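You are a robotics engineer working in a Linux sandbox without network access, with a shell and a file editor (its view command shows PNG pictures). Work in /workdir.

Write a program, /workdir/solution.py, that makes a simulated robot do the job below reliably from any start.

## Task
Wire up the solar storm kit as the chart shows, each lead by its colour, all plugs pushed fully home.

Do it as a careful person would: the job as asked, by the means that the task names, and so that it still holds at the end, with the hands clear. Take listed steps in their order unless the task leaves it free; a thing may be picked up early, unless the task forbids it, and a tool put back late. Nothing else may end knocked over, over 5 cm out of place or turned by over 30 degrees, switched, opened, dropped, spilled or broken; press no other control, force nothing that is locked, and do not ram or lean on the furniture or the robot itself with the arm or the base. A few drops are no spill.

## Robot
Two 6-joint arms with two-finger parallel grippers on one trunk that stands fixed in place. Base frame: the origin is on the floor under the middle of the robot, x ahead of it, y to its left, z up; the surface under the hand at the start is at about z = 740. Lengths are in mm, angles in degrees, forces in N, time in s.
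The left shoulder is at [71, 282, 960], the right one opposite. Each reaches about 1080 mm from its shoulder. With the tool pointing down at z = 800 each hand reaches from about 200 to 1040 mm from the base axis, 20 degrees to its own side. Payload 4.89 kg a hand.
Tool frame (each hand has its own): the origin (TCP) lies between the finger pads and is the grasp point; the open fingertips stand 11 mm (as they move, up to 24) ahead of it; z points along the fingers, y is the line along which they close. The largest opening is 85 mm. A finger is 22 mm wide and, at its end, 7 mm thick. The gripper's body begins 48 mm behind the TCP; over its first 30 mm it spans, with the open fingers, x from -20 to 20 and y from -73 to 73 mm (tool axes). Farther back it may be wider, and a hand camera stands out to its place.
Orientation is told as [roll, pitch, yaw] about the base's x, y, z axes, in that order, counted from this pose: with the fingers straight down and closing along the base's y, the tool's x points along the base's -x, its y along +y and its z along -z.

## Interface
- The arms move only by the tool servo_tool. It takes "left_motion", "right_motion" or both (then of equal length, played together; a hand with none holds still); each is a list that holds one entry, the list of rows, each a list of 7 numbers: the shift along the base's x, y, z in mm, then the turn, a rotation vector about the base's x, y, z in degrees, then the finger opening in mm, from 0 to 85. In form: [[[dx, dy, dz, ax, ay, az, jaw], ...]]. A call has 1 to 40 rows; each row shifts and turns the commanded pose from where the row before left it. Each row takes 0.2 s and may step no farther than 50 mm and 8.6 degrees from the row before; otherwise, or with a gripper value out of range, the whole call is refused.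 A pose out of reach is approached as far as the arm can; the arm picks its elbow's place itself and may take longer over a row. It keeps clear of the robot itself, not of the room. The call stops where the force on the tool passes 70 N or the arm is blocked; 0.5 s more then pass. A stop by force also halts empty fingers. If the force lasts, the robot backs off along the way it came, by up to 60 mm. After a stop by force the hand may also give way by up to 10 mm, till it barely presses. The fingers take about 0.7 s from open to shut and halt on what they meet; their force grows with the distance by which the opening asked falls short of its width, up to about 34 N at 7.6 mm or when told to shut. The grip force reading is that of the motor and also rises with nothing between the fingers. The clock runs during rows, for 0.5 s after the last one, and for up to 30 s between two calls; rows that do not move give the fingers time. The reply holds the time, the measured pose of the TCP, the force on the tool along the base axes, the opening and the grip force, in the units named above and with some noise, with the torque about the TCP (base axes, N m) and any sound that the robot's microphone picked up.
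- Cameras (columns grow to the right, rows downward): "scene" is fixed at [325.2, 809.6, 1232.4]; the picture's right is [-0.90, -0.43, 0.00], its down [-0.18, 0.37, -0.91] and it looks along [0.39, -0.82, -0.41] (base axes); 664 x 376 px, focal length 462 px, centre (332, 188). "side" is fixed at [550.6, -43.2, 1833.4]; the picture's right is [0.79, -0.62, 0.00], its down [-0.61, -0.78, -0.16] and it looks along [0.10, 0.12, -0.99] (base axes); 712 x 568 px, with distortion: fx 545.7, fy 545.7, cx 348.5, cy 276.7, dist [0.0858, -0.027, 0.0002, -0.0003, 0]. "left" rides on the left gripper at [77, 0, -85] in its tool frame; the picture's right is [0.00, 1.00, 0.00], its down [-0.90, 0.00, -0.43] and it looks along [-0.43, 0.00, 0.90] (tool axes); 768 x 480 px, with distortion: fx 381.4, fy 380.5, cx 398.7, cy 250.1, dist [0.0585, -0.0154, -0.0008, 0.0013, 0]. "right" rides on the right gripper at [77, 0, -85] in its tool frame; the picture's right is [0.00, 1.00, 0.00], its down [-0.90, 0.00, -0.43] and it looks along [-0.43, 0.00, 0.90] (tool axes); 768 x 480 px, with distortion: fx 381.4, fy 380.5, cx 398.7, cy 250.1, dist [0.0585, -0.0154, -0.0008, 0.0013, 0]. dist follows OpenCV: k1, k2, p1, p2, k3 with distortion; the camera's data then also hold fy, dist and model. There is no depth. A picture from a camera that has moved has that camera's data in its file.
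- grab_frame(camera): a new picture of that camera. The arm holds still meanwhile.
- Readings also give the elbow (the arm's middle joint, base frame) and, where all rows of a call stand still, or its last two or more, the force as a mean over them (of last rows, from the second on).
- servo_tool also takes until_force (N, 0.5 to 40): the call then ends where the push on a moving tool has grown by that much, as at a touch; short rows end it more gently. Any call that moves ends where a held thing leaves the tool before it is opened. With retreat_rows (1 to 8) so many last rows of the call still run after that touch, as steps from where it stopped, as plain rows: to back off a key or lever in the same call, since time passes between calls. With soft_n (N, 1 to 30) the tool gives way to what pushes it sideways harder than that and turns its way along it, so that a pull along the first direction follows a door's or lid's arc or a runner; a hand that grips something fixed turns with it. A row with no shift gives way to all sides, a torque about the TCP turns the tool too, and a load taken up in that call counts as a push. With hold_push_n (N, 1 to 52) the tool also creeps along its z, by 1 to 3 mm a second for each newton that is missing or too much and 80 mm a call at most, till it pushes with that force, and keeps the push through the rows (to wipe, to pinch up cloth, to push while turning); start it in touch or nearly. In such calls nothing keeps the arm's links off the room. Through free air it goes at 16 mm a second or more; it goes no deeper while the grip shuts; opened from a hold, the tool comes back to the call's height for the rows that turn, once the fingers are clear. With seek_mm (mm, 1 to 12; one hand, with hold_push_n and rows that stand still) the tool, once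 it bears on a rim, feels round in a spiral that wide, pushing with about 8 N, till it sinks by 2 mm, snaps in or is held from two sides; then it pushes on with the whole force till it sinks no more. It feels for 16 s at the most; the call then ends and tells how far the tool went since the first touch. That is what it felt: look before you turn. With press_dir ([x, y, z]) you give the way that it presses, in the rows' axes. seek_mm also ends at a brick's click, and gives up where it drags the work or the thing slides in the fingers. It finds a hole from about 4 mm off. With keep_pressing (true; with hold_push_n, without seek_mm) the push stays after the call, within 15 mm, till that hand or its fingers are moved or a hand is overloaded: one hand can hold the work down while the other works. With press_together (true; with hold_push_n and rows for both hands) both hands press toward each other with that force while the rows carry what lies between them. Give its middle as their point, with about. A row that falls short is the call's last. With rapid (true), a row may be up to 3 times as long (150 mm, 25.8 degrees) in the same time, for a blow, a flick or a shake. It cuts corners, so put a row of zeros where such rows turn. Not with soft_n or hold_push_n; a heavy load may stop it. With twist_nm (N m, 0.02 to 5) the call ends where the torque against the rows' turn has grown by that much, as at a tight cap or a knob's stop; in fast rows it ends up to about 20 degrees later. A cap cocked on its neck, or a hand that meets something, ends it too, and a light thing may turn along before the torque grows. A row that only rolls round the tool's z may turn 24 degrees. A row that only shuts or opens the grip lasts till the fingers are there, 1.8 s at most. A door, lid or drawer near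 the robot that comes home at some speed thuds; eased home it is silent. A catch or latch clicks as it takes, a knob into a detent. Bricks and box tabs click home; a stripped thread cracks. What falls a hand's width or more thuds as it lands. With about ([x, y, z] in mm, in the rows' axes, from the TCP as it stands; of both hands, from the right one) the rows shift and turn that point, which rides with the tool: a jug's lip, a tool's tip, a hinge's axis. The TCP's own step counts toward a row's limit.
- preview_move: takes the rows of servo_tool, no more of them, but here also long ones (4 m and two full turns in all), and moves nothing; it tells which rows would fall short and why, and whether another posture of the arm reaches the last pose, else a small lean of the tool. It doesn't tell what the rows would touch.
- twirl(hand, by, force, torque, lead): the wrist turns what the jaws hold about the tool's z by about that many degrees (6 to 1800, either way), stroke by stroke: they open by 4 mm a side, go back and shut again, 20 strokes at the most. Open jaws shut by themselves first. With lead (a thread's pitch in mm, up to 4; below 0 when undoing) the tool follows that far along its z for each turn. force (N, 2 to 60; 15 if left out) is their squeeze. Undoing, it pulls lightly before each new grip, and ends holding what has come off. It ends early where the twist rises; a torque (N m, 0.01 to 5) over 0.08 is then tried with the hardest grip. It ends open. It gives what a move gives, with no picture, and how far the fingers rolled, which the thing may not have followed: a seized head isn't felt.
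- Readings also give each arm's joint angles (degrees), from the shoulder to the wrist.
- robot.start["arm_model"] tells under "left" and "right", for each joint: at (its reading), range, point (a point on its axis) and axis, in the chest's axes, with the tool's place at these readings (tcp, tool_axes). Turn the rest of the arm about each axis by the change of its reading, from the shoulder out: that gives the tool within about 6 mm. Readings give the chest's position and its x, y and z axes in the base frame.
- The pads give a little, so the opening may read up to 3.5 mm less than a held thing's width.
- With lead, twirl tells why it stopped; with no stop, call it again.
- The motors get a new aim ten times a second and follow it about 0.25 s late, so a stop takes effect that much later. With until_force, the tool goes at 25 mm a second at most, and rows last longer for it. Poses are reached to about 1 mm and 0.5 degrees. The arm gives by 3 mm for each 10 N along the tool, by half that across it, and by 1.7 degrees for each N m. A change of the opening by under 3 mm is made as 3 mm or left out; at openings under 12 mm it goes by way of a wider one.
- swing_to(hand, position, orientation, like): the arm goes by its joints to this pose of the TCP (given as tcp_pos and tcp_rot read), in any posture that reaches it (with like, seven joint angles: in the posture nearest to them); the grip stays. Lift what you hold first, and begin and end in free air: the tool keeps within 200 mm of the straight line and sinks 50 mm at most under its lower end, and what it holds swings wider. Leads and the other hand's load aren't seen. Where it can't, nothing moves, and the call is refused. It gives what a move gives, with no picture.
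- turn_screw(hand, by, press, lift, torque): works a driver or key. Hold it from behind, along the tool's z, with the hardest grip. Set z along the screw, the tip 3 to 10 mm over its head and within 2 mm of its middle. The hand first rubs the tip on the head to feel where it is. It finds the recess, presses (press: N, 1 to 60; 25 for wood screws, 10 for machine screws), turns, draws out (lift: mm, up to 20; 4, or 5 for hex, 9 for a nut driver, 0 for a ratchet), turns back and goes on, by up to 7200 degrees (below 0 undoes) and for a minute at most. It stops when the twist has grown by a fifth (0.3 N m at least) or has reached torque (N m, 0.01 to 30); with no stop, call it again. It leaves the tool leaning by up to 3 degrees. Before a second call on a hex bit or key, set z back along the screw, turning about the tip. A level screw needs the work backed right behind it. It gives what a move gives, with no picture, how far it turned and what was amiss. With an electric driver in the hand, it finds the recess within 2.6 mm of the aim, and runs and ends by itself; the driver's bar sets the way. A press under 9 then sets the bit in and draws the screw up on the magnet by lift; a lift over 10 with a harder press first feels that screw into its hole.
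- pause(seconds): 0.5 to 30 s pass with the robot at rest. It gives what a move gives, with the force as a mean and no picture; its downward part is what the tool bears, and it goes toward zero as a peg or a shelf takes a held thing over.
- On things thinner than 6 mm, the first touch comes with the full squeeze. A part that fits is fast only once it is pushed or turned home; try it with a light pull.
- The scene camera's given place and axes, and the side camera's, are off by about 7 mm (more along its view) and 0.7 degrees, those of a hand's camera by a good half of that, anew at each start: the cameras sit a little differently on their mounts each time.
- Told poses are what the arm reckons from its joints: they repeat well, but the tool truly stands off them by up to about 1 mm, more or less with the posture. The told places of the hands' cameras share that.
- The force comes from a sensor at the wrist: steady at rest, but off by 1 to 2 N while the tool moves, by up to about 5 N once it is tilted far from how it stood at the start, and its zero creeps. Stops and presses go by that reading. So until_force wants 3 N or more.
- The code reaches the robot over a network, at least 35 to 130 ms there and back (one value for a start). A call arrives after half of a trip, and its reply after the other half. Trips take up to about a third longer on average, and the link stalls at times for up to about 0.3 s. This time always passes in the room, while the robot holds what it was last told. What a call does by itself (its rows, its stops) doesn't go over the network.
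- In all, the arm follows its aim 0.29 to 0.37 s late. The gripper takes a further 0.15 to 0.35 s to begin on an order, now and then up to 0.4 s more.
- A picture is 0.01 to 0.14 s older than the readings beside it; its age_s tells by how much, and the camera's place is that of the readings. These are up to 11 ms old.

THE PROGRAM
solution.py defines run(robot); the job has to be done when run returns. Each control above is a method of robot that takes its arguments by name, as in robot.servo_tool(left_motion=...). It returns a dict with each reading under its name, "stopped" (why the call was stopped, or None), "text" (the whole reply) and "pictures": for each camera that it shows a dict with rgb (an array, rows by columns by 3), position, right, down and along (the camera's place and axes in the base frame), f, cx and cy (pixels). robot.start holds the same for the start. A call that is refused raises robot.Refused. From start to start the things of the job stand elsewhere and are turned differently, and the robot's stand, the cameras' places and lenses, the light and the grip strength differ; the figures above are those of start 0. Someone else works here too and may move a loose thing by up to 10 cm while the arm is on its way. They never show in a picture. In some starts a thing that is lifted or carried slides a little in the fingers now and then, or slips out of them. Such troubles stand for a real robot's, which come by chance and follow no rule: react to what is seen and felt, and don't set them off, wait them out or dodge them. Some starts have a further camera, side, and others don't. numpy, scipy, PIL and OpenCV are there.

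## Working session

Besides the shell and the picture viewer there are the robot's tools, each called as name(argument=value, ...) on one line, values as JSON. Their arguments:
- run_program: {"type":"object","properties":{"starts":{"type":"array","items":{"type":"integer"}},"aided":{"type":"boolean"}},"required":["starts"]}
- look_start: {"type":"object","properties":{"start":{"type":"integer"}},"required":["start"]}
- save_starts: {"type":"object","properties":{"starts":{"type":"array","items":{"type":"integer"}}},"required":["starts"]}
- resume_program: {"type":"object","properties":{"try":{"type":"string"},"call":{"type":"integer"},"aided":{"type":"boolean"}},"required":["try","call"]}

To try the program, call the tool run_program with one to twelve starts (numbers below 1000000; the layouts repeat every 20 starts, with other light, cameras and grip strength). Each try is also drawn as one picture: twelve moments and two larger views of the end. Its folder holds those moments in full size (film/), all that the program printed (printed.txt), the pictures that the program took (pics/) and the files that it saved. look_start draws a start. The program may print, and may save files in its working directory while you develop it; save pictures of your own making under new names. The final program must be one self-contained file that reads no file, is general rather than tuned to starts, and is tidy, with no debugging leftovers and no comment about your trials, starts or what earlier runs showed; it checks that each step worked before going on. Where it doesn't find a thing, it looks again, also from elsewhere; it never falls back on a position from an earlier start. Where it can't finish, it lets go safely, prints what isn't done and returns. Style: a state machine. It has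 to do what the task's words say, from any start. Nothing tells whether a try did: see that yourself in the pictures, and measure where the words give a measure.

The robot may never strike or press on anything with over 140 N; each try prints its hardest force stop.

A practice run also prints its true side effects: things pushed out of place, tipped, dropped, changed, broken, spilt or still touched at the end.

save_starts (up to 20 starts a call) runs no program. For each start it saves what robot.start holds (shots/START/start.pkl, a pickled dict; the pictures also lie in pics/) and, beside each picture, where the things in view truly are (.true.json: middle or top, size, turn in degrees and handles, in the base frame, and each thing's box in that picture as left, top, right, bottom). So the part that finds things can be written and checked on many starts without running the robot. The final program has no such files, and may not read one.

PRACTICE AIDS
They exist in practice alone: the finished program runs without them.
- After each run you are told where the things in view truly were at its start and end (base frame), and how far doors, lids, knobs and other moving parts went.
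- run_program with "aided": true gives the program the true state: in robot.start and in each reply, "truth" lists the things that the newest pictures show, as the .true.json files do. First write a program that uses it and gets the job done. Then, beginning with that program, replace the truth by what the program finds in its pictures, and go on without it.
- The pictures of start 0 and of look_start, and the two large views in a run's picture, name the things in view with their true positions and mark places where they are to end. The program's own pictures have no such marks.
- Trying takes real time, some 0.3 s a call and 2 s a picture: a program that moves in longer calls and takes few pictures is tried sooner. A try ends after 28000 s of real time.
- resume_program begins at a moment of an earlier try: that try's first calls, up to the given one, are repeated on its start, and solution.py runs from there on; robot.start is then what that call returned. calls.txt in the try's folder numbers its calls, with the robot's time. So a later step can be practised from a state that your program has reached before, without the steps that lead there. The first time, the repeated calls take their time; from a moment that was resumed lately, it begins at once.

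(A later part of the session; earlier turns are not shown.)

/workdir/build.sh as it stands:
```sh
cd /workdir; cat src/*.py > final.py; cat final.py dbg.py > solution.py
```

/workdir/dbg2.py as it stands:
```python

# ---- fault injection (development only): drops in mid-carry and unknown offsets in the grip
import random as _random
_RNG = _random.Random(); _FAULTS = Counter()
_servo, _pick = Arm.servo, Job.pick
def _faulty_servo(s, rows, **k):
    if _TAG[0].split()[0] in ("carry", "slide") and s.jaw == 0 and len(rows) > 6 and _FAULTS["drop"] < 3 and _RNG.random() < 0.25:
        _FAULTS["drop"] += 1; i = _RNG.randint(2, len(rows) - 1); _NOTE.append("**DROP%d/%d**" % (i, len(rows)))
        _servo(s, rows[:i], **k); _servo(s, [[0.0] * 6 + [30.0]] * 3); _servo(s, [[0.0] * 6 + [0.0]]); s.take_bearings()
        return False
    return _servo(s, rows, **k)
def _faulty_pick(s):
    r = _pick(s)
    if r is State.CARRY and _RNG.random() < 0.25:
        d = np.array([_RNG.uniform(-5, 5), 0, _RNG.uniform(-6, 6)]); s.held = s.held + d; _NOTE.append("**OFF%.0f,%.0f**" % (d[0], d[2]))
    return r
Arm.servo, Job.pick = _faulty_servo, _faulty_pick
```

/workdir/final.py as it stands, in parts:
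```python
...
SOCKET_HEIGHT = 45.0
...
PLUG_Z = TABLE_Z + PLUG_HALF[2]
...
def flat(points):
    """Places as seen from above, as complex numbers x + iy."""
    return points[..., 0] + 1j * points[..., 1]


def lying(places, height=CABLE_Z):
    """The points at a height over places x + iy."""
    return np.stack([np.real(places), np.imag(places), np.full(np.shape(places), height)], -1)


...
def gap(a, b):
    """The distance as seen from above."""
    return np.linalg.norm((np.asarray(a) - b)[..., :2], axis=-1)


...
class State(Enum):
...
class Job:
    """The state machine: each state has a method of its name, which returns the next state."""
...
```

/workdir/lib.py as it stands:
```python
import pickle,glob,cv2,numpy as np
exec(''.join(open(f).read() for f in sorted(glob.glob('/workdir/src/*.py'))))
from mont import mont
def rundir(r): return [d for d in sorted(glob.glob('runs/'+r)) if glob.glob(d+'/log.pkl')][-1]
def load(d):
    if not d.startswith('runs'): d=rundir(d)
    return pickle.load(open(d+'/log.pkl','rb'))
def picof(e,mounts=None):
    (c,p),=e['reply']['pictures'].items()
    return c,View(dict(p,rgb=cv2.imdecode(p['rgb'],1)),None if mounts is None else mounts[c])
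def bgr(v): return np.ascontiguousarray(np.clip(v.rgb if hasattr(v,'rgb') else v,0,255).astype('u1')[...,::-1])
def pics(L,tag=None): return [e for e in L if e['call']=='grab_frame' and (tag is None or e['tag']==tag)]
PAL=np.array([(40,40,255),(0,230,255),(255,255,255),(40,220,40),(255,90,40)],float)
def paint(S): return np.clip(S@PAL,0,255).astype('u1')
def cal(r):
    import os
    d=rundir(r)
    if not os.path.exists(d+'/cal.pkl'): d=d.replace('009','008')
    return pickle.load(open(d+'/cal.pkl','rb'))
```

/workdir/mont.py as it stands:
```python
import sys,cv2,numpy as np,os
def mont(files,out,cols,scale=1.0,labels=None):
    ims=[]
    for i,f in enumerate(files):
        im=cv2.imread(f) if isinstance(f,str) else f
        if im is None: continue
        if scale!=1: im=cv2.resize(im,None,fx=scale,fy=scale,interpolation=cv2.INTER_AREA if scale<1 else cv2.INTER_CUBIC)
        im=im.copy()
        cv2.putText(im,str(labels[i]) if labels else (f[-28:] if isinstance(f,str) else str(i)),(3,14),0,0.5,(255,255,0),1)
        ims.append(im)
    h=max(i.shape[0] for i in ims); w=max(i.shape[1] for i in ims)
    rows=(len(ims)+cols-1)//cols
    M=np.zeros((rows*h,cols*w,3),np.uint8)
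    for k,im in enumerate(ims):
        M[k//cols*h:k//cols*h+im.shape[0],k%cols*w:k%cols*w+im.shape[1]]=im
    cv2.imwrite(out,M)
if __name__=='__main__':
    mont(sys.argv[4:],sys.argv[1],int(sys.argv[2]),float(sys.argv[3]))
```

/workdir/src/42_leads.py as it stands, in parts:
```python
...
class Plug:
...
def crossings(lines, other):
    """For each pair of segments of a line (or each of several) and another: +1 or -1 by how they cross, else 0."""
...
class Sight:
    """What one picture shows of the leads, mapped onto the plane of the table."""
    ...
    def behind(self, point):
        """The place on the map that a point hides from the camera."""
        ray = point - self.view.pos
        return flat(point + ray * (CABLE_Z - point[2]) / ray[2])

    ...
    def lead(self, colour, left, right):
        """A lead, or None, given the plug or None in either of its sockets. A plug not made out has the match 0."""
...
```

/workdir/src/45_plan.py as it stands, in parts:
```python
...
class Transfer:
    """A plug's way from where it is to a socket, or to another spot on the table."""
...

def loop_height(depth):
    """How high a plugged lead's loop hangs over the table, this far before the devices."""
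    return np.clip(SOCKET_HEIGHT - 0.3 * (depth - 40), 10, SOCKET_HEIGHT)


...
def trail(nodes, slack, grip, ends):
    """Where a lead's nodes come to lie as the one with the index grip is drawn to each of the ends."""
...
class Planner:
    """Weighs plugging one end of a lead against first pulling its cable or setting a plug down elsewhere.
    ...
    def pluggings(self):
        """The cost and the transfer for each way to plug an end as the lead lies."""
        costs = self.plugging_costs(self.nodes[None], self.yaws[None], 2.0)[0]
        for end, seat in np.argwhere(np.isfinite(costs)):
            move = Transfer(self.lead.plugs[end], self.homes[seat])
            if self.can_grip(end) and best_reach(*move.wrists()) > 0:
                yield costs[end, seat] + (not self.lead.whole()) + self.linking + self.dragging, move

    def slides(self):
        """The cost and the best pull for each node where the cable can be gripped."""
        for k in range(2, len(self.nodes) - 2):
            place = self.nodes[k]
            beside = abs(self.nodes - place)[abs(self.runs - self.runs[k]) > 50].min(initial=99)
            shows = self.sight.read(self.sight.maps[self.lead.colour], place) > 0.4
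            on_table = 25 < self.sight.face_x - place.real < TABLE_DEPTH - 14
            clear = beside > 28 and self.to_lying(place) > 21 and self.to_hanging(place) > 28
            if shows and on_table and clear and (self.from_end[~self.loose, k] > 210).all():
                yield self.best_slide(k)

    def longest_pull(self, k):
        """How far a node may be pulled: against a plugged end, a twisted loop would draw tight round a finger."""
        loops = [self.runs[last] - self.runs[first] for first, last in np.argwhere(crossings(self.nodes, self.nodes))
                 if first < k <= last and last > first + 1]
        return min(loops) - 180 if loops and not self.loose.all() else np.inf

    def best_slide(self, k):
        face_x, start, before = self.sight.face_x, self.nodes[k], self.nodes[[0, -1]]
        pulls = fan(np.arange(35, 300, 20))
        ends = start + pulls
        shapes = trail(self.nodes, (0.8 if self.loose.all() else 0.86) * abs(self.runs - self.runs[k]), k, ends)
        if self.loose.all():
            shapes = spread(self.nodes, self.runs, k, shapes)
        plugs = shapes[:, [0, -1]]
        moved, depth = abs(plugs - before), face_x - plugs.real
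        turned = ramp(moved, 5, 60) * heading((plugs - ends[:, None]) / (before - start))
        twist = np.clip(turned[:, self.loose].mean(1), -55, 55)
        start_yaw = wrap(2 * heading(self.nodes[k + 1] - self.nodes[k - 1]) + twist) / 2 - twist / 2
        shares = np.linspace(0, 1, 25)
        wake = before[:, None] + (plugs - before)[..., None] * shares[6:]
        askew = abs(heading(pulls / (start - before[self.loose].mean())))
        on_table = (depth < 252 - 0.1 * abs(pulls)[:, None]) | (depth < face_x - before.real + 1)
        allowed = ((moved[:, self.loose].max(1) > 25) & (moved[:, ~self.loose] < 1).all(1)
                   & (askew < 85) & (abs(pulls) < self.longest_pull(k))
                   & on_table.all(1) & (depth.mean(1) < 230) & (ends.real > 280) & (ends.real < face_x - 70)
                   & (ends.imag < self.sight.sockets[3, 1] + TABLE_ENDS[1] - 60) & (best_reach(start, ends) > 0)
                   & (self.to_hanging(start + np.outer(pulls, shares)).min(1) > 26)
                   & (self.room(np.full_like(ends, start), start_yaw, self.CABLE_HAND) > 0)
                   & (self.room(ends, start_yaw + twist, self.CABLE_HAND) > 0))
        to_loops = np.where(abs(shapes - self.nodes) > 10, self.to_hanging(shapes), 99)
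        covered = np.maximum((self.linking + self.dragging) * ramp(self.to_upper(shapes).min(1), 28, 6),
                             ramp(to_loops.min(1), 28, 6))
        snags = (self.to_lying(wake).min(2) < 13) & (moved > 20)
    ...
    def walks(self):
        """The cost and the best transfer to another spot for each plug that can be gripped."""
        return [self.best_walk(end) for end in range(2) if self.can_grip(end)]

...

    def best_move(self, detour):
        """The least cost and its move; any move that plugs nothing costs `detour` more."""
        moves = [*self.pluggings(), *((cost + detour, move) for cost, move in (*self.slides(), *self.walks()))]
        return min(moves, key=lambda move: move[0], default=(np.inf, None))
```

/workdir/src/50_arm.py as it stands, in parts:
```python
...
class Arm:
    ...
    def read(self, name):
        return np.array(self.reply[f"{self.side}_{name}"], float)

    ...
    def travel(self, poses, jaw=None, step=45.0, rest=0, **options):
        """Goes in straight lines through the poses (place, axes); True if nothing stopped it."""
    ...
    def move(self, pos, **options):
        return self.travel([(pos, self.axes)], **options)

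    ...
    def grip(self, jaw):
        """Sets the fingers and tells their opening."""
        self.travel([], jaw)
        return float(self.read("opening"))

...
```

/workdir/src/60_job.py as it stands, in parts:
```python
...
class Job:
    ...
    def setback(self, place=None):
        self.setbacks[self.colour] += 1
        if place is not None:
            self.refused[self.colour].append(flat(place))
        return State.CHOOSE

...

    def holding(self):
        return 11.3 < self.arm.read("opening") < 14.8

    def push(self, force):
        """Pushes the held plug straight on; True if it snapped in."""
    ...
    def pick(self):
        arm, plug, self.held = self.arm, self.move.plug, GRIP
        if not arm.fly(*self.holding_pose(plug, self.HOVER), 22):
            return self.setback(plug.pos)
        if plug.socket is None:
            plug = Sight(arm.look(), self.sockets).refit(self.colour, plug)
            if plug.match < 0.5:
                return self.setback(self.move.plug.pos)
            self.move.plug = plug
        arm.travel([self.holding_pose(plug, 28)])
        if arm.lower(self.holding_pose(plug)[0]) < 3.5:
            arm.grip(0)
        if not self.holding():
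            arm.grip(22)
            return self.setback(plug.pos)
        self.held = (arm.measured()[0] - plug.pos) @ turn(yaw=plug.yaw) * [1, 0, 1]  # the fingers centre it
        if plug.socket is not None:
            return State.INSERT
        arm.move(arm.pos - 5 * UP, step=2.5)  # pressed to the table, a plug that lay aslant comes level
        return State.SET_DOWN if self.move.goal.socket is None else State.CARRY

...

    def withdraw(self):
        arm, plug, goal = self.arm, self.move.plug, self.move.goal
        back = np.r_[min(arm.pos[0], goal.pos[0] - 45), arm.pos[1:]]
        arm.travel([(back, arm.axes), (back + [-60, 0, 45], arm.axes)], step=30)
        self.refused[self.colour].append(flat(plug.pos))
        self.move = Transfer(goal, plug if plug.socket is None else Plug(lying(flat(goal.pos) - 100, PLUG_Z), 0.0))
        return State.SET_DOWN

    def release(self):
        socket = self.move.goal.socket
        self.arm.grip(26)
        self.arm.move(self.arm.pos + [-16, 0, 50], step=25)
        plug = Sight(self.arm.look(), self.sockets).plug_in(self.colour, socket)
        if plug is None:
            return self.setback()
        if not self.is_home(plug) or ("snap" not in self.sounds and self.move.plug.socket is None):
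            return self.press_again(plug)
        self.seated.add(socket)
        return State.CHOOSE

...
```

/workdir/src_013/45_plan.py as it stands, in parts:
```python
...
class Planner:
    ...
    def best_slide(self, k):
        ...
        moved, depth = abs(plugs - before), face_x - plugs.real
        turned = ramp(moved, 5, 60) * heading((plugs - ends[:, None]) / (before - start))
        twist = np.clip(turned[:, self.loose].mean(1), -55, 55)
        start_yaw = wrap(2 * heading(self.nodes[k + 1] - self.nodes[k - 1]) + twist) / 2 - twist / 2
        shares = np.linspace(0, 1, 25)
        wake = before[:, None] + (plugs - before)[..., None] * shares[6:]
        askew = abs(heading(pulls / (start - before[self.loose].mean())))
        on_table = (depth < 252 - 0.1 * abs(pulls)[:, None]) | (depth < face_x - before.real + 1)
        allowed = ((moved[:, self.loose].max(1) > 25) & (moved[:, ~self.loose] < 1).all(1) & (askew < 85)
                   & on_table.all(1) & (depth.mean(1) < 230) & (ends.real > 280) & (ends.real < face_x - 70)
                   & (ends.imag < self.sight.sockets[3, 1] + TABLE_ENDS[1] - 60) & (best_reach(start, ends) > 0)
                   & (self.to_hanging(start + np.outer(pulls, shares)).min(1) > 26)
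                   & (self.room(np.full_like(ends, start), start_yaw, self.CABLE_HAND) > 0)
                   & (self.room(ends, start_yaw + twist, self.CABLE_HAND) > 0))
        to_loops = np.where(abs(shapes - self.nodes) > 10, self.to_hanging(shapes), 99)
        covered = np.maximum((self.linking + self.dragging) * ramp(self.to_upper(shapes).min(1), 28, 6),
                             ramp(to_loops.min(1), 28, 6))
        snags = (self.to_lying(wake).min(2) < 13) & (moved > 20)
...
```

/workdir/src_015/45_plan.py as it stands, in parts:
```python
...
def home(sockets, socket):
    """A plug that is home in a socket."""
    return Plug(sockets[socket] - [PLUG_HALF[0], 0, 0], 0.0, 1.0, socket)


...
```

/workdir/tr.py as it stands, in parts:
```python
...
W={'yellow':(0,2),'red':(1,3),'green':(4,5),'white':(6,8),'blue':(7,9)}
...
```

View /workdir/v/a.png

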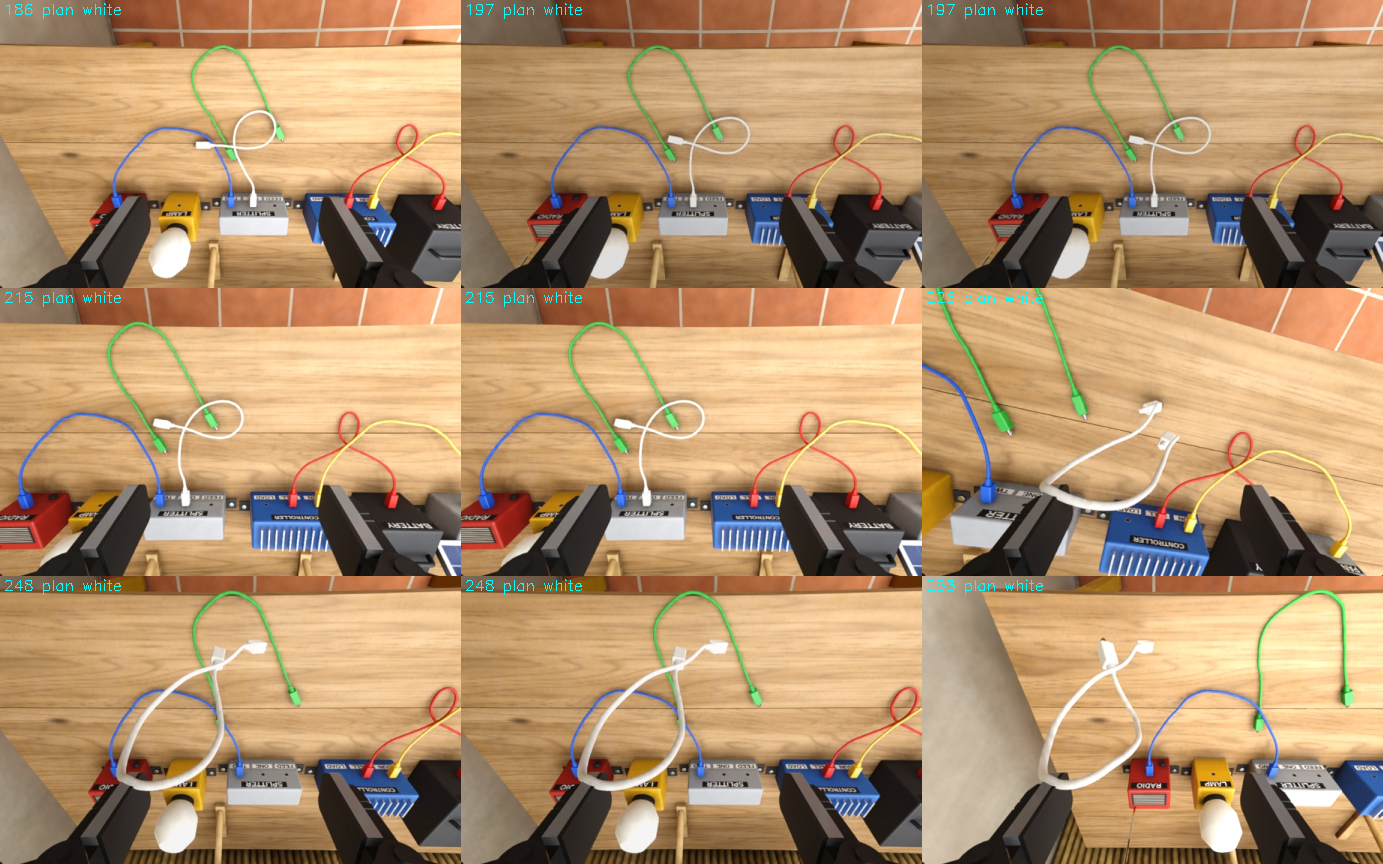

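```bash
cd /workdir && grep -h -o "pick [^|]*" runs/01[0-6]_*/notes.txt | grep -o "g[0-9.]*" | tr -d g | awk '{b=int($1); c[b]++} END{for(k in c) printf "%s:%d ",k,c[k]; print ""}'; python - <<'EOF'
def sub(p,a,b,n=1):
    s=open(p).read(); assert s.count(a)==n,(p,a,s.count(a)); open(p,'w').write(s.replace(a,b))
p='src/45_plan.py'; s=open(p).read(); i=s.index("    def longest_pull("); j=s.index("    def best_slide(")
s=s[:i]+'''    def slack(self, k):
        """How far from a gripped node each of the others can stay behind.

        A twisted loop has none toward a plugged end, for it would draw tight round the finger inside it.
        """
        slack = (0.8 if self.loose.all() else 0.86) * abs(self.runs - self.runs[k])
        if any(first < k <= last and last > first + 1 for first, last in np.argwhere(crossings(self.nodes, self.nodes))):
            slack[[0, -1]] *= self.loose
        return slack

'''+s[j:]
open(p,'w').write(s)
sub(p,"""        if any(first < k <= last and last > first + 1 for first, last in np.argwhere(crossings(self.nodes, self.nodes))):
""","""        if np.triu(crossings(self.nodes, self.nodes), 2)[:k, k:].any():
""")
sub(p,"trail(self.nodes, (0.8 if self.loose.all() else 0.86) * abs(self.runs - self.runs[k]), k, ends)","trail(self.nodes, self.slack(k), k, ends)")
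sub(p,"""(moved[:, ~self.loose] < 1).all(1)
                   & (askew < 85) & (abs(pulls) < self.longest_pull(k))
""","""(moved[:, ~self.loose] < 1).all(1) & (askew < 85)
""")
sub('src/60_job.py','''    def holding(self):
        return 11.3 < self.arm.read("opening") < 14.8
''','''    def holding(self):
        """Whether the fingers' opening lies between a plug's side and its diagonal."""
        return 11.3 < self.arm.read("opening") < 18.8
''')
EOF
python t8.py 3 0.65 170:101:w 216:184:w 216:213:w
```

```text
12:354 13:197 17:2 
0.1s
```

View /workdir/v/a.png

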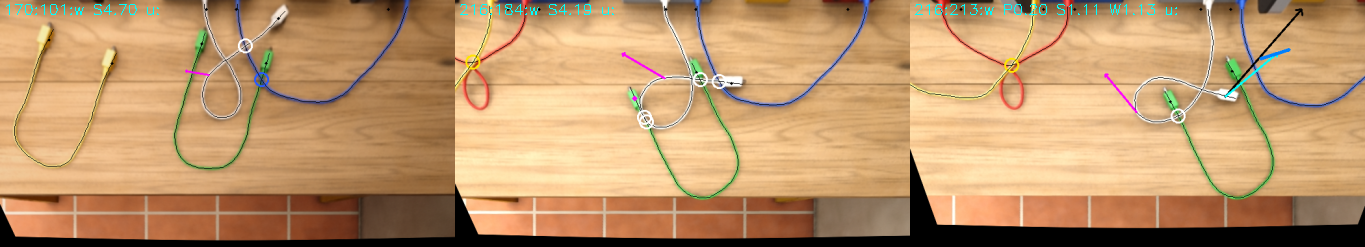

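```bash
cd /workdir && cat > mkresume.py <<'EOF'
from tr import *
r,n=sys.argv[1],int(sys.argv[2]); d='runs/'+r; so,m=pickle.load(open(d+'/cal.pkl','rb'))[:2]
seated={int(k) for line in open(d+'/notes.txt').read().split('\n')[2:] if int(line.split()[0])<n-7 for k in re.findall(r'release (\d):-?\d',line)}
open('solution.py','w').write(open('final.py').read()+open('dbg.py').read()+'''
def _fk(s):
    s.sockets=np.array(%r); s.controller=s.sockets[3]-[0,0,SOCKET_HEIGHT]; s.wiring=%r; s.seated=%r
    for k,v in %r.items(): s.arms[k].mount=np.array(v); s.arms[k].jaw=float(min(85,s.arms[k].read("opening")))
    _pickle.dump((s.sockets, {k: a.mount for k, a in s.arms.items()}), open("cal.pkl", "wb"))
    return State.SURVEY
Job.find_kit=_fk
'''%(so.tolist(),W,seated,{k:v.tolist() for k,v in m.items()})); print(seated)
EOF
sh build.sh; python mkresume.py 016_start216 183; sed -n 181,185p runs/016_start216/calls.txt
```

```text
{0, 1, 2, 3, 6, 7, 9}
181 288.1 s servo_tool
182 289.4 s servo_tool
183 289.4 s grab_frame
184 292.0 s servo_tool
185 294.4 s servo_tool
```

resume_program(try="016_start216", call=183)

```text
start 216: the program ran to its end; ended at 435 s after 96 calls; force stops 0; side effects: none; picture: runs/017_start216/film.png
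truly, at the start (base frame, mm): red lead middle [647.0, 490.0, 743.0]; red plug middle [762.0, 539.0, 746.0], turned -92.0 degrees; red plug middle [759.0, 435.0, 746.0], turned -92.0 degrees; yellow lead middle [587.0, 111.0, 743.0]; yellow plug middle [684.0, 191.0, 746.0], turned -75.0 degrees; yellow plug middle [710.0, 90.0, 746.0], turned -75.0 degrees; white lead middle [609.0, 68.0, 748.0]; white plug middle [714.0, 133.0, 746.0], turned -84.0 degrees; white plug middle [724.0, 29.0, 747.0], turned -84.0 degrees; green lead middle [579.0, -84.0, 743.0]; green plug middle [658.0, 13.0, 746.0], turned -64.0 degrees; green plug middle [704.0, -80.0, 746.0], turned -64.0 degrees; blue lead middle [651.0, -258.0, 743.0]; blue plug middle [759.0, -197.0, 746.0], turned -85.0 degrees; blue plug middle [768.0, -301.0, 746.0], turned -85.0 degrees
truly, at the end (base frame, mm): red lead middle [711.0, 251.0, 765.0]; red plug middle [796.0, 160.0, 785.0], turned -90.0 degrees; red plug middle [796.0, 335.0, 785.0], turned -90.0 degrees; yellow lead middle [703.0, 338.0, 765.0]; yellow plug middle [796.0, 470.0, 785.0], turned -90.0 degrees; yellow plug middle [796.0, 208.0, 785.0], turned -90.0 degrees; white lead middle [692.0, -3.0, 762.0]; white plug middle [720.0, -72.0, 782.0], turned -176.0 degrees; white plug middle [795.0, -35.0, 785.0], turned -90.0 degrees; green lead middle [685.0, 65.0, 763.0]; green plug middle [796.0, 112.0, 785.0], turned -90.0 degrees; green plug middle [796.0, 11.0, 784.0], turned -91.0 degrees; blue lead middle [702.0, -188.0, 762.0]; blue plug middle [796.0, -81.0, 785.0], turned -91.0 degrees; blue plug middle [796.0, -315.0, 785.0], turned -90.0 degrees
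Not done: the white lead is not plugged in at both ends.
```

```bash
cd /workdir && cut -c1-200 runs/017_start216/notes.txt | sed 's/  */ /g' | head -30; python - <<'EOF'
from lib import *
L=load('017_start216'); ns=[n for n,e in enumerate(L) if e['call']=='grab_frame' and e['tag'].endswith('white')]
ns=ns[:5]+ns[-1:]
mont([bgr(picof(L[n])[1]) for n in ns],'v/a.png',3,0.6,['%d %s'%(n,L[n]['tag']) for n in ns])
EOF
```

```text
1 299s - survey r<y y w g<w b<w 
7 305s W plan {in 128,-295@-93 u:} 4.19 slide^ 118,-191>81,-126 | slide 
12 313s W plan {in 127,-296@-93 u:} 4.62 slide^ 125,-173>87,-108 | slide g2.0 
23 331s W plan {in 75,-234@-103 u:} inf slide 154,-107>119,-107 
26 333s W plan {in 79,-242@-100 u:} inf slide 155,-109>120,-109 
28 335s W plan {in 80,-241@-100 u:} inf slide 155,-109>120,-109 
30 337s W plan {in 79,-241@-101 u:} inf slide 155,-110>120,-110 
32 340s W plan {in 67,-220@-102 u:} inf slide 153,-109>118,-109 
34 342s W plan {in 67,-222@-103 u:} inf slide 155,-110>120,-110 
36 343s W plan {in 67,-222@-104 u:} inf slide 155,-110>120,-110 
38 346s W plan {in 75,-234@-104 u:} inf slide 159,-124>124,-124 
40 348s G plan {156,-148@25 111,-240@27 u:w} 2.32 slide 277,-296>391,-316 | slide g3.1 
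50 363s W plan {in 68,-238@-87 u:} inf slide 176,-153>141,-153 
53 365s G plan {245,-208@10 217,-294@17 u:} 0.25 245,-208>#4 | pick fit1.00/2 g13.3 | carry | insert <snap> push6.6 | release 4:-0.9 
67 387s G plan {in 204,-288@-79 u:} 0.11 204,-288>#5 | pick fit1.00/3 g12.9 | carry | insert <snap> push6.8 | release 5:-1.1 
81 412s W plan {in 68,-238@-86 u:} inf slide 156,-107>121,-107 
83 414s W plan {in 73,-247@-86 u:} inf slide 154,-105>119,-105 
85 416s W plan {in 73,-246@-86 u:} inf slide 153,-105>118,-105 
87 432s W inspect 9:-1.9 7:-0.2 6:-3.2 5:-1.7 4:-0.1 3:-0.9 2:-1.8 1:-1.1 0:-0.9 
96 435s W finish 
```

View /workdir/v/a.png

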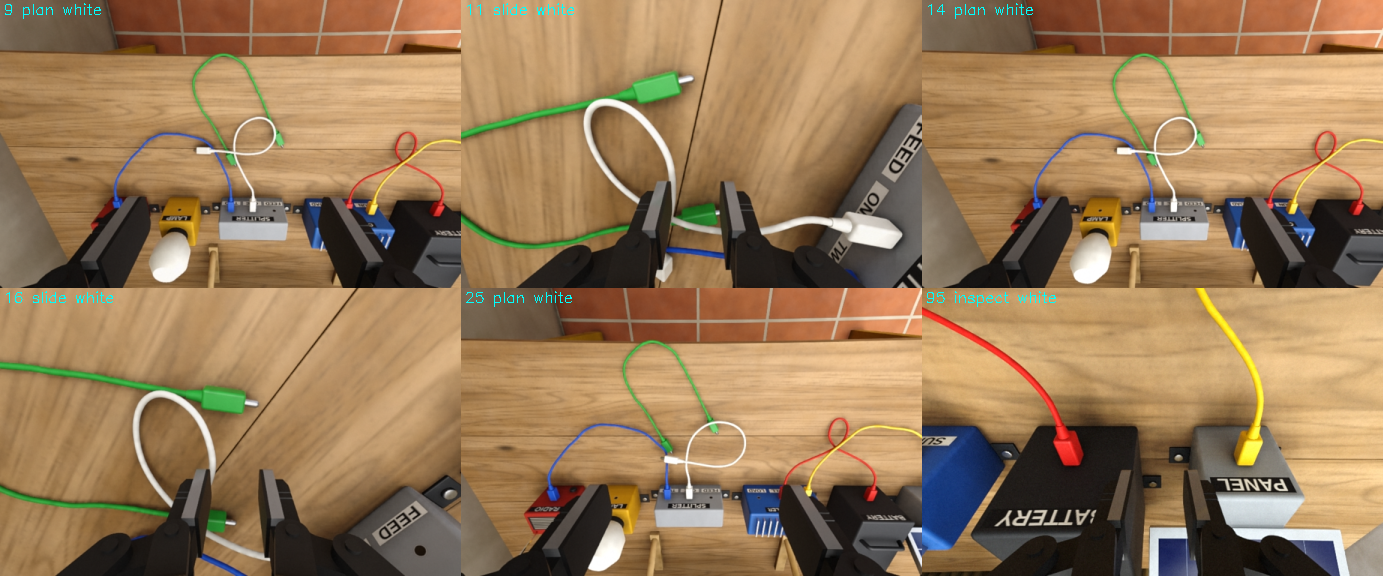

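```bash
cd /workdir && python - <<'EOF'
def sub(p,a,b,n=1):
    s=open(p).read(); assert s.count(a)==n,(p,a,s.count(a)); open(p,'w').write(s.replace(a,b))
p='src/45_plan.py'; s=open(p).read(); i=s.index("    def slack("); j=s.index("    def best_slide(")
open(p,'w').write(s[:i]+s[j:])
sub(p,"trail(self.nodes, self.slack(k), k, ends)","trail(self.nodes, (0.8 if self.loose.all() else 0.86) * abs(self.runs - self.runs[k]), k, ends)")
sub(p,'''        """The cost and the best pull for each node where the cable can be gripped."""
        for k in range(2, len(self.nodes) - 2):
''','''        """The cost and the best pull for each node where the cable can be gripped.

        Not in a twisted loop once an end is plugged: the loop would draw tight round the finger inside it.
        """
        twists = np.triu(crossings(self.nodes, self.nodes), 2) * (not self.loose.all())
        for k in range(2, len(self.nodes) - 2):
''')
sub(p,"            if shows and on_table and clear and (self.from_end[~self.loose, k] > 210).all():","            if shows and on_table and clear and (self.from_end[~self.loose, k] > 210).all() and not twists[:k, k:].any():")
sub(p,"            if shows and on_table and clear and (self.from_end[~self.loose, k] > 210).all() and not twists[:k, k:].any():",
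"""            slack = (self.from_end[~self.loose, k] > 210).all() and not twists[:k, k:].any()
            if shows and on_table and clear and slack:""")
sub(p,'''    def best_move(self, detour):
        """The least cost and its move; any move that plugs nothing costs `detour` more."""
        moves = [*self.pluggings(), *((cost + detour, move) for cost, move in (*self.slides(), *self.walks()))]
''','''    def unpluggings(self):
        """The last resort when the second plug can't be got at: the first is pulled out again."""
        return [(4.5, Transfer(plug, laid_before(plug))) for plug in self.lead.plugs if plug.socket is not None]

    def best_move(self, detour):
        """The least cost and its move; any move that plugs nothing costs `detour` more."""
        detours = *self.slides(), *self.walks(), *self.unpluggings()
        moves = [*self.pluggings(), *((cost + detour, move) for cost, move in detours)]
''')
sub(p,'''def loop_height(depth):''','''def laid_before(plug):
    """Where a plug is laid that was pulled out of its socket."""
    return Plug(lying(flat(plug.pos) - 120, PLUG_Z), 0.0)


def loop_height(depth):''')
p='src/60_job.py'
sub(p,"""        if plug.socket is not None:
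            return State.INSERT
""","""        if plug.socket is not None:
            return State.WITHDRAW if self.move.goal.socket is None else State.INSERT
""")
s=open(p).read(); i=s.index("    def withdraw(self):"); j=s.index("    def release(self):")
open(p,'w').write(s[:i]+'''    def withdraw(self):
        arm, plug = self.arm, self.move.plug
        back = np.r_[min(arm.pos[0], self.sockets[:, 0].mean() - 60), arm.pos[1:]]
        arm.travel([(back, arm.axes), (back + [-60, 0, 45], arm.axes)], step=12)
        if not self.holding():
            arm.grip(26)
            return self.setback()
        self.seated.discard(plug.socket)
        self.move.goal = plug if plug.socket is None else laid_before(plug)
        self.refused[self.colour].append(flat(self.move.goal.pos))
        return State.SET_DOWN

'''+s[j:])
EOF
sh build.sh; cat > t14.py <<'EOF'
from tr import *
from multiprocessing import Pool
cv2.setNumThreads(1)
# replay half-plugged plans: where does the present planner differ from what was done?
def one(d):
    L=load(d); so,m=pickle.load(open(d+'/cal.pkl','rb'))[:2]; out=[]
    for p in pickle.load(open(d+'/plans.pkl','rb')):
        c=p['colour']
        if not p['seated']&set(W[c]) or p['move'] is None: continue
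        if abs(p['move'][1][2]-785)<4: out.append(None); continue
        n=max(k for k in range(p['n']+1) if L[k]['call']=='grab_frame'); S=Sight(picof(L[n],m)[1],so)
        leads=S.leads({c:[home(so,k) if k in p['seated'] else None for k in W[c]] for c in W})
        cost,mv=Planner(S,leads,c,W,p['seated'],p['refused'],p['leeway']).best_move(p['detour'])
        a,b=(mv.start,mv.end) if isinstance(mv,Slide) else (mv.plug.pos,mv.goal.pos)
        kind='slide' if isinstance(mv,Slide) else 'unplug' if mv.plug.socket is not None else 'walk' if mv.goal.socket is None else 'plug'
        out.append('same' if gap(a,p['move'][0])<10 and gap(b,p['move'][1])<30 else '%s:%d%s %s %.1f'%(d[-3:],n,c[0],kind,cost))
    return out
if __name__=='__main__':
    R=sum(Pool(2).map(one,[d for d in sorted(glob.glob('runs/01[2356]_*'))]),[])
    print(R.count(None),R.count('same'),[r for r in R if r not in (None,'same')])
EOF
python t14.py; python mkresume.py 016_start216 183
```

```text
{0, 1, 2, 3, 6, 7, 9}multiprocessing.pool.RemoteTraceback: 
"""
Traceback (most recent call last):
  File "/workdir/t14.py", line 13, in one
    cost,mv=Planner(S,leads,c,W,p['seated'],p['refused'],p['leeway']).best_move(p['detour'])
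            ~~~~~~~^^^^^^^^^^^^^^^^^^^^^^^^^^^^^^^^^^^^^^^^^^^^^^^^^^
  File "<string>", line 727, in __init__
KeyError: 'white'
"""

The above exception was the direct cause of the following exception:

Traceback (most recent call last):
  File "/workdir/t14.py", line 19, in <module>
    R=sum(Pool(2).map(one,[d for d in sorted(glob.glob('runs/01[2356]_*'))]),[])
          ~~~~~~~~~~~^^^^^^^^^^^^^^^^^^^^^^^^^^^^^^^^^^^^^^^^^^^^^^^^^^^^^^^
KeyError: 'white'
```

resume_program(try="016_start216", call=183)

```text
start 216: the program ran to its end; ended at 664 s after 211 calls; force stops 0; side effects: none; picture: runs/018_start216/film.png
truly, at the start (base frame, mm): red lead middle [647.0, 490.0, 743.0]; red plug middle [762.0, 539.0, 746.0], turned -92.0 degrees; red plug middle [759.0, 435.0, 746.0], turned -92.0 degrees; yellow lead middle [587.0, 111.0, 743.0]; yellow plug middle [684.0, 191.0, 746.0], turned -75.0 degrees; yellow plug middle [710.0, 90.0, 746.0], turned -75.0 degrees; white lead middle [609.0, 68.0, 748.0]; white plug middle [714.0, 133.0, 746.0], turned -84.0 degrees; white plug middle [724.0, 29.0, 747.0], turned -84.0 degrees; green lead middle [579.0, -84.0, 743.0]; green plug middle [658.0, 13.0, 746.0], turned -64.0 degrees; green plug middle [704.0, -80.0, 746.0], turned -64.0 degrees; blue lead middle [651.0, -258.0, 743.0]; blue plug middle [759.0, -197.0, 746.0], turned -85.0 degrees; blue plug middle [768.0, -301.0, 746.0], turned -85.0 degrees
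truly, at the end (base frame, mm): red lead middle [711.0, 251.0, 765.0]; red plug middle [796.0, 160.0, 785.0], turned -90.0 degrees; red plug middle [796.0, 335.0, 785.0], turned -90.0 degrees; yellow lead middle [703.0, 338.0, 765.0]; yellow plug middle [796.0, 470.0, 785.0], turned -90.0 degrees; yellow plug middle [796.0, 208.0, 785.0], turned -90.0 degrees; white lead middle [691.0, -117.0, 763.0]; white plug middle [796.0, -35.0, 785.0], turned -90.0 degrees; white plug middle [795.0, -190.0, 785.0], turned -91.0 degrees; green lead middle [700.0, 71.0, 763.0]; green plug middle [796.0, 11.0, 785.0], turned -90.0 degrees; green plug middle [796.0, 112.0, 784.0], turned -90.0 degrees; blue lead middle [698.0, -197.0, 761.0]; blue plug middle [796.0, -81.0, 785.0], turned -90.0 degrees; blue plug middle [796.0, -315.0, 785.0], turned -90.0 degrees
```

```bash
cd /workdir && cut -c1-210 runs/018_start216/notes.txt | sed 's/  */ /g; s/\[[^]]*\]//g; s/ plan / /' | head -30; sed -i 's/        cost,mv=Planner/        if c not in leads: out.append("%s:%d lost"%(d[-3:],n)); continue\n        cost,mv=Planner/' t14.py; python t14.py 2>&1 | tail -3
```

```text
1 299s - survey r<y y w g<w b<w 
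7 305s W {in 127,-295@-93 u:} 5.10 14,-194>134,-194@0 | pick g13.3 | withdraw <pop> | set_down 
18 334s W inspect 9:-2.0 7:-0.9 3:-1.0 2:-1.7 1:-1.2 0:-1.1 
27 339s W {140,-195@22 125,-293@-48 u:} 1.60 slide 226,-245>343,-313 | slide g2.3 
38 354s W {133,-300@-3 250,-253@56 u:} 4.75 250,-253>#8 | pick fit0.94/0 g13.3 | carry | insert push-0.2 feel-0.2(-1.1,1.8) feel-0.3(-2.8,8.0) | withdraw | set_down low1.7 
56 418s W {248,-248@63 162,-357@-25 u:} 2.12 248,-248>#6 | pick fit0.99/0 g13.3 | carry | insert push7.8 <snap> push11.3 | release 6:-2.9 
74 452s W {in 143,-319@-127 u:} 6.00 14,-194>134,-194@0 
81 459s G {157,-148@25 110,-240@25 u:} 0.97 slide 276,-296>351,-296 | slide g3.1 
92 473s G {213,-180@14 179,-272@16 u:} 0.33 213,-180>#5 | pick fit1.00/2 g13.3 | carry | insert <snap> push6.8 | release 5:-0.7 
107 495s G {163,-279@-35 in u:} 0.93 slide 198,-253>210,-220 | slide g3.1 
117 509s G {182,-257@-53 in u:} 0.01 182,-257>#4 | pick fit1.00/3 g12.9 | carry | insert <snap> push5.9 | release 4:-1.5 
132 543s W {in 144,-318@-127 u:} 6.00 14,-194>134,-194@0 | pick g13.3 | withdraw <pop> | set_down 
148 573s W inspect 9:-1.9 7:0.1 5:-0.8 4:-0.3 3:-0.4 2:-1.1 1:-1.0 0:-1.1 
157 579s W {140,-295@-71 136,-194@1 u:} 1.91 slide 259,-148>278,-96 | slide g3.1 
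168 593s W {177,-248@-70 171,-192@-25 u:} 1.53 177,-248>#6 | pick fit1.00/2 g12.9 | carry | insert push3.8 push6.5 push7.0 <snap> push8.6 | release 6:-2.7 
188 627s W {in 140,-233@-29 u:} 0.00 140,-233>#8 | pick fit1.00/1 g12.9 | carry | insert <snap> push5.9 | release 8:-2.9 
202 660s W inspect 9:-2.1 8:-3.1 7:-0.0 6:-1.8 5:-0.6 4:-0.7 3:-1.0 2:-1.5 1:-0.6 0:-0.7 
211 663s W finish 
213 15 ['156:107w slide 1.2', '156:117w slide 1.5', '156:127w slide 2.4', '170:43b slide 0.8', '170:102w unplug 5.4', '170:116w unplug 5.7', '176:102w slide 1.8', '216:138w unplug 5.4', '216:154w unplug 5.4', '216:186w unplug 5.4', '216:215w plug 2.2', '216:233 lost']
```

```bash
cd /workdir && sh build.sh && cat dbg2.py >> solution.py && rm -rf src_019 && cp -r src src_019 && python -c "import ast;ast.parse(open('solution.py').read())" && awk 'length>120{print FILENAME":"FNR}' src/*.py
```

```text
(no output)
```

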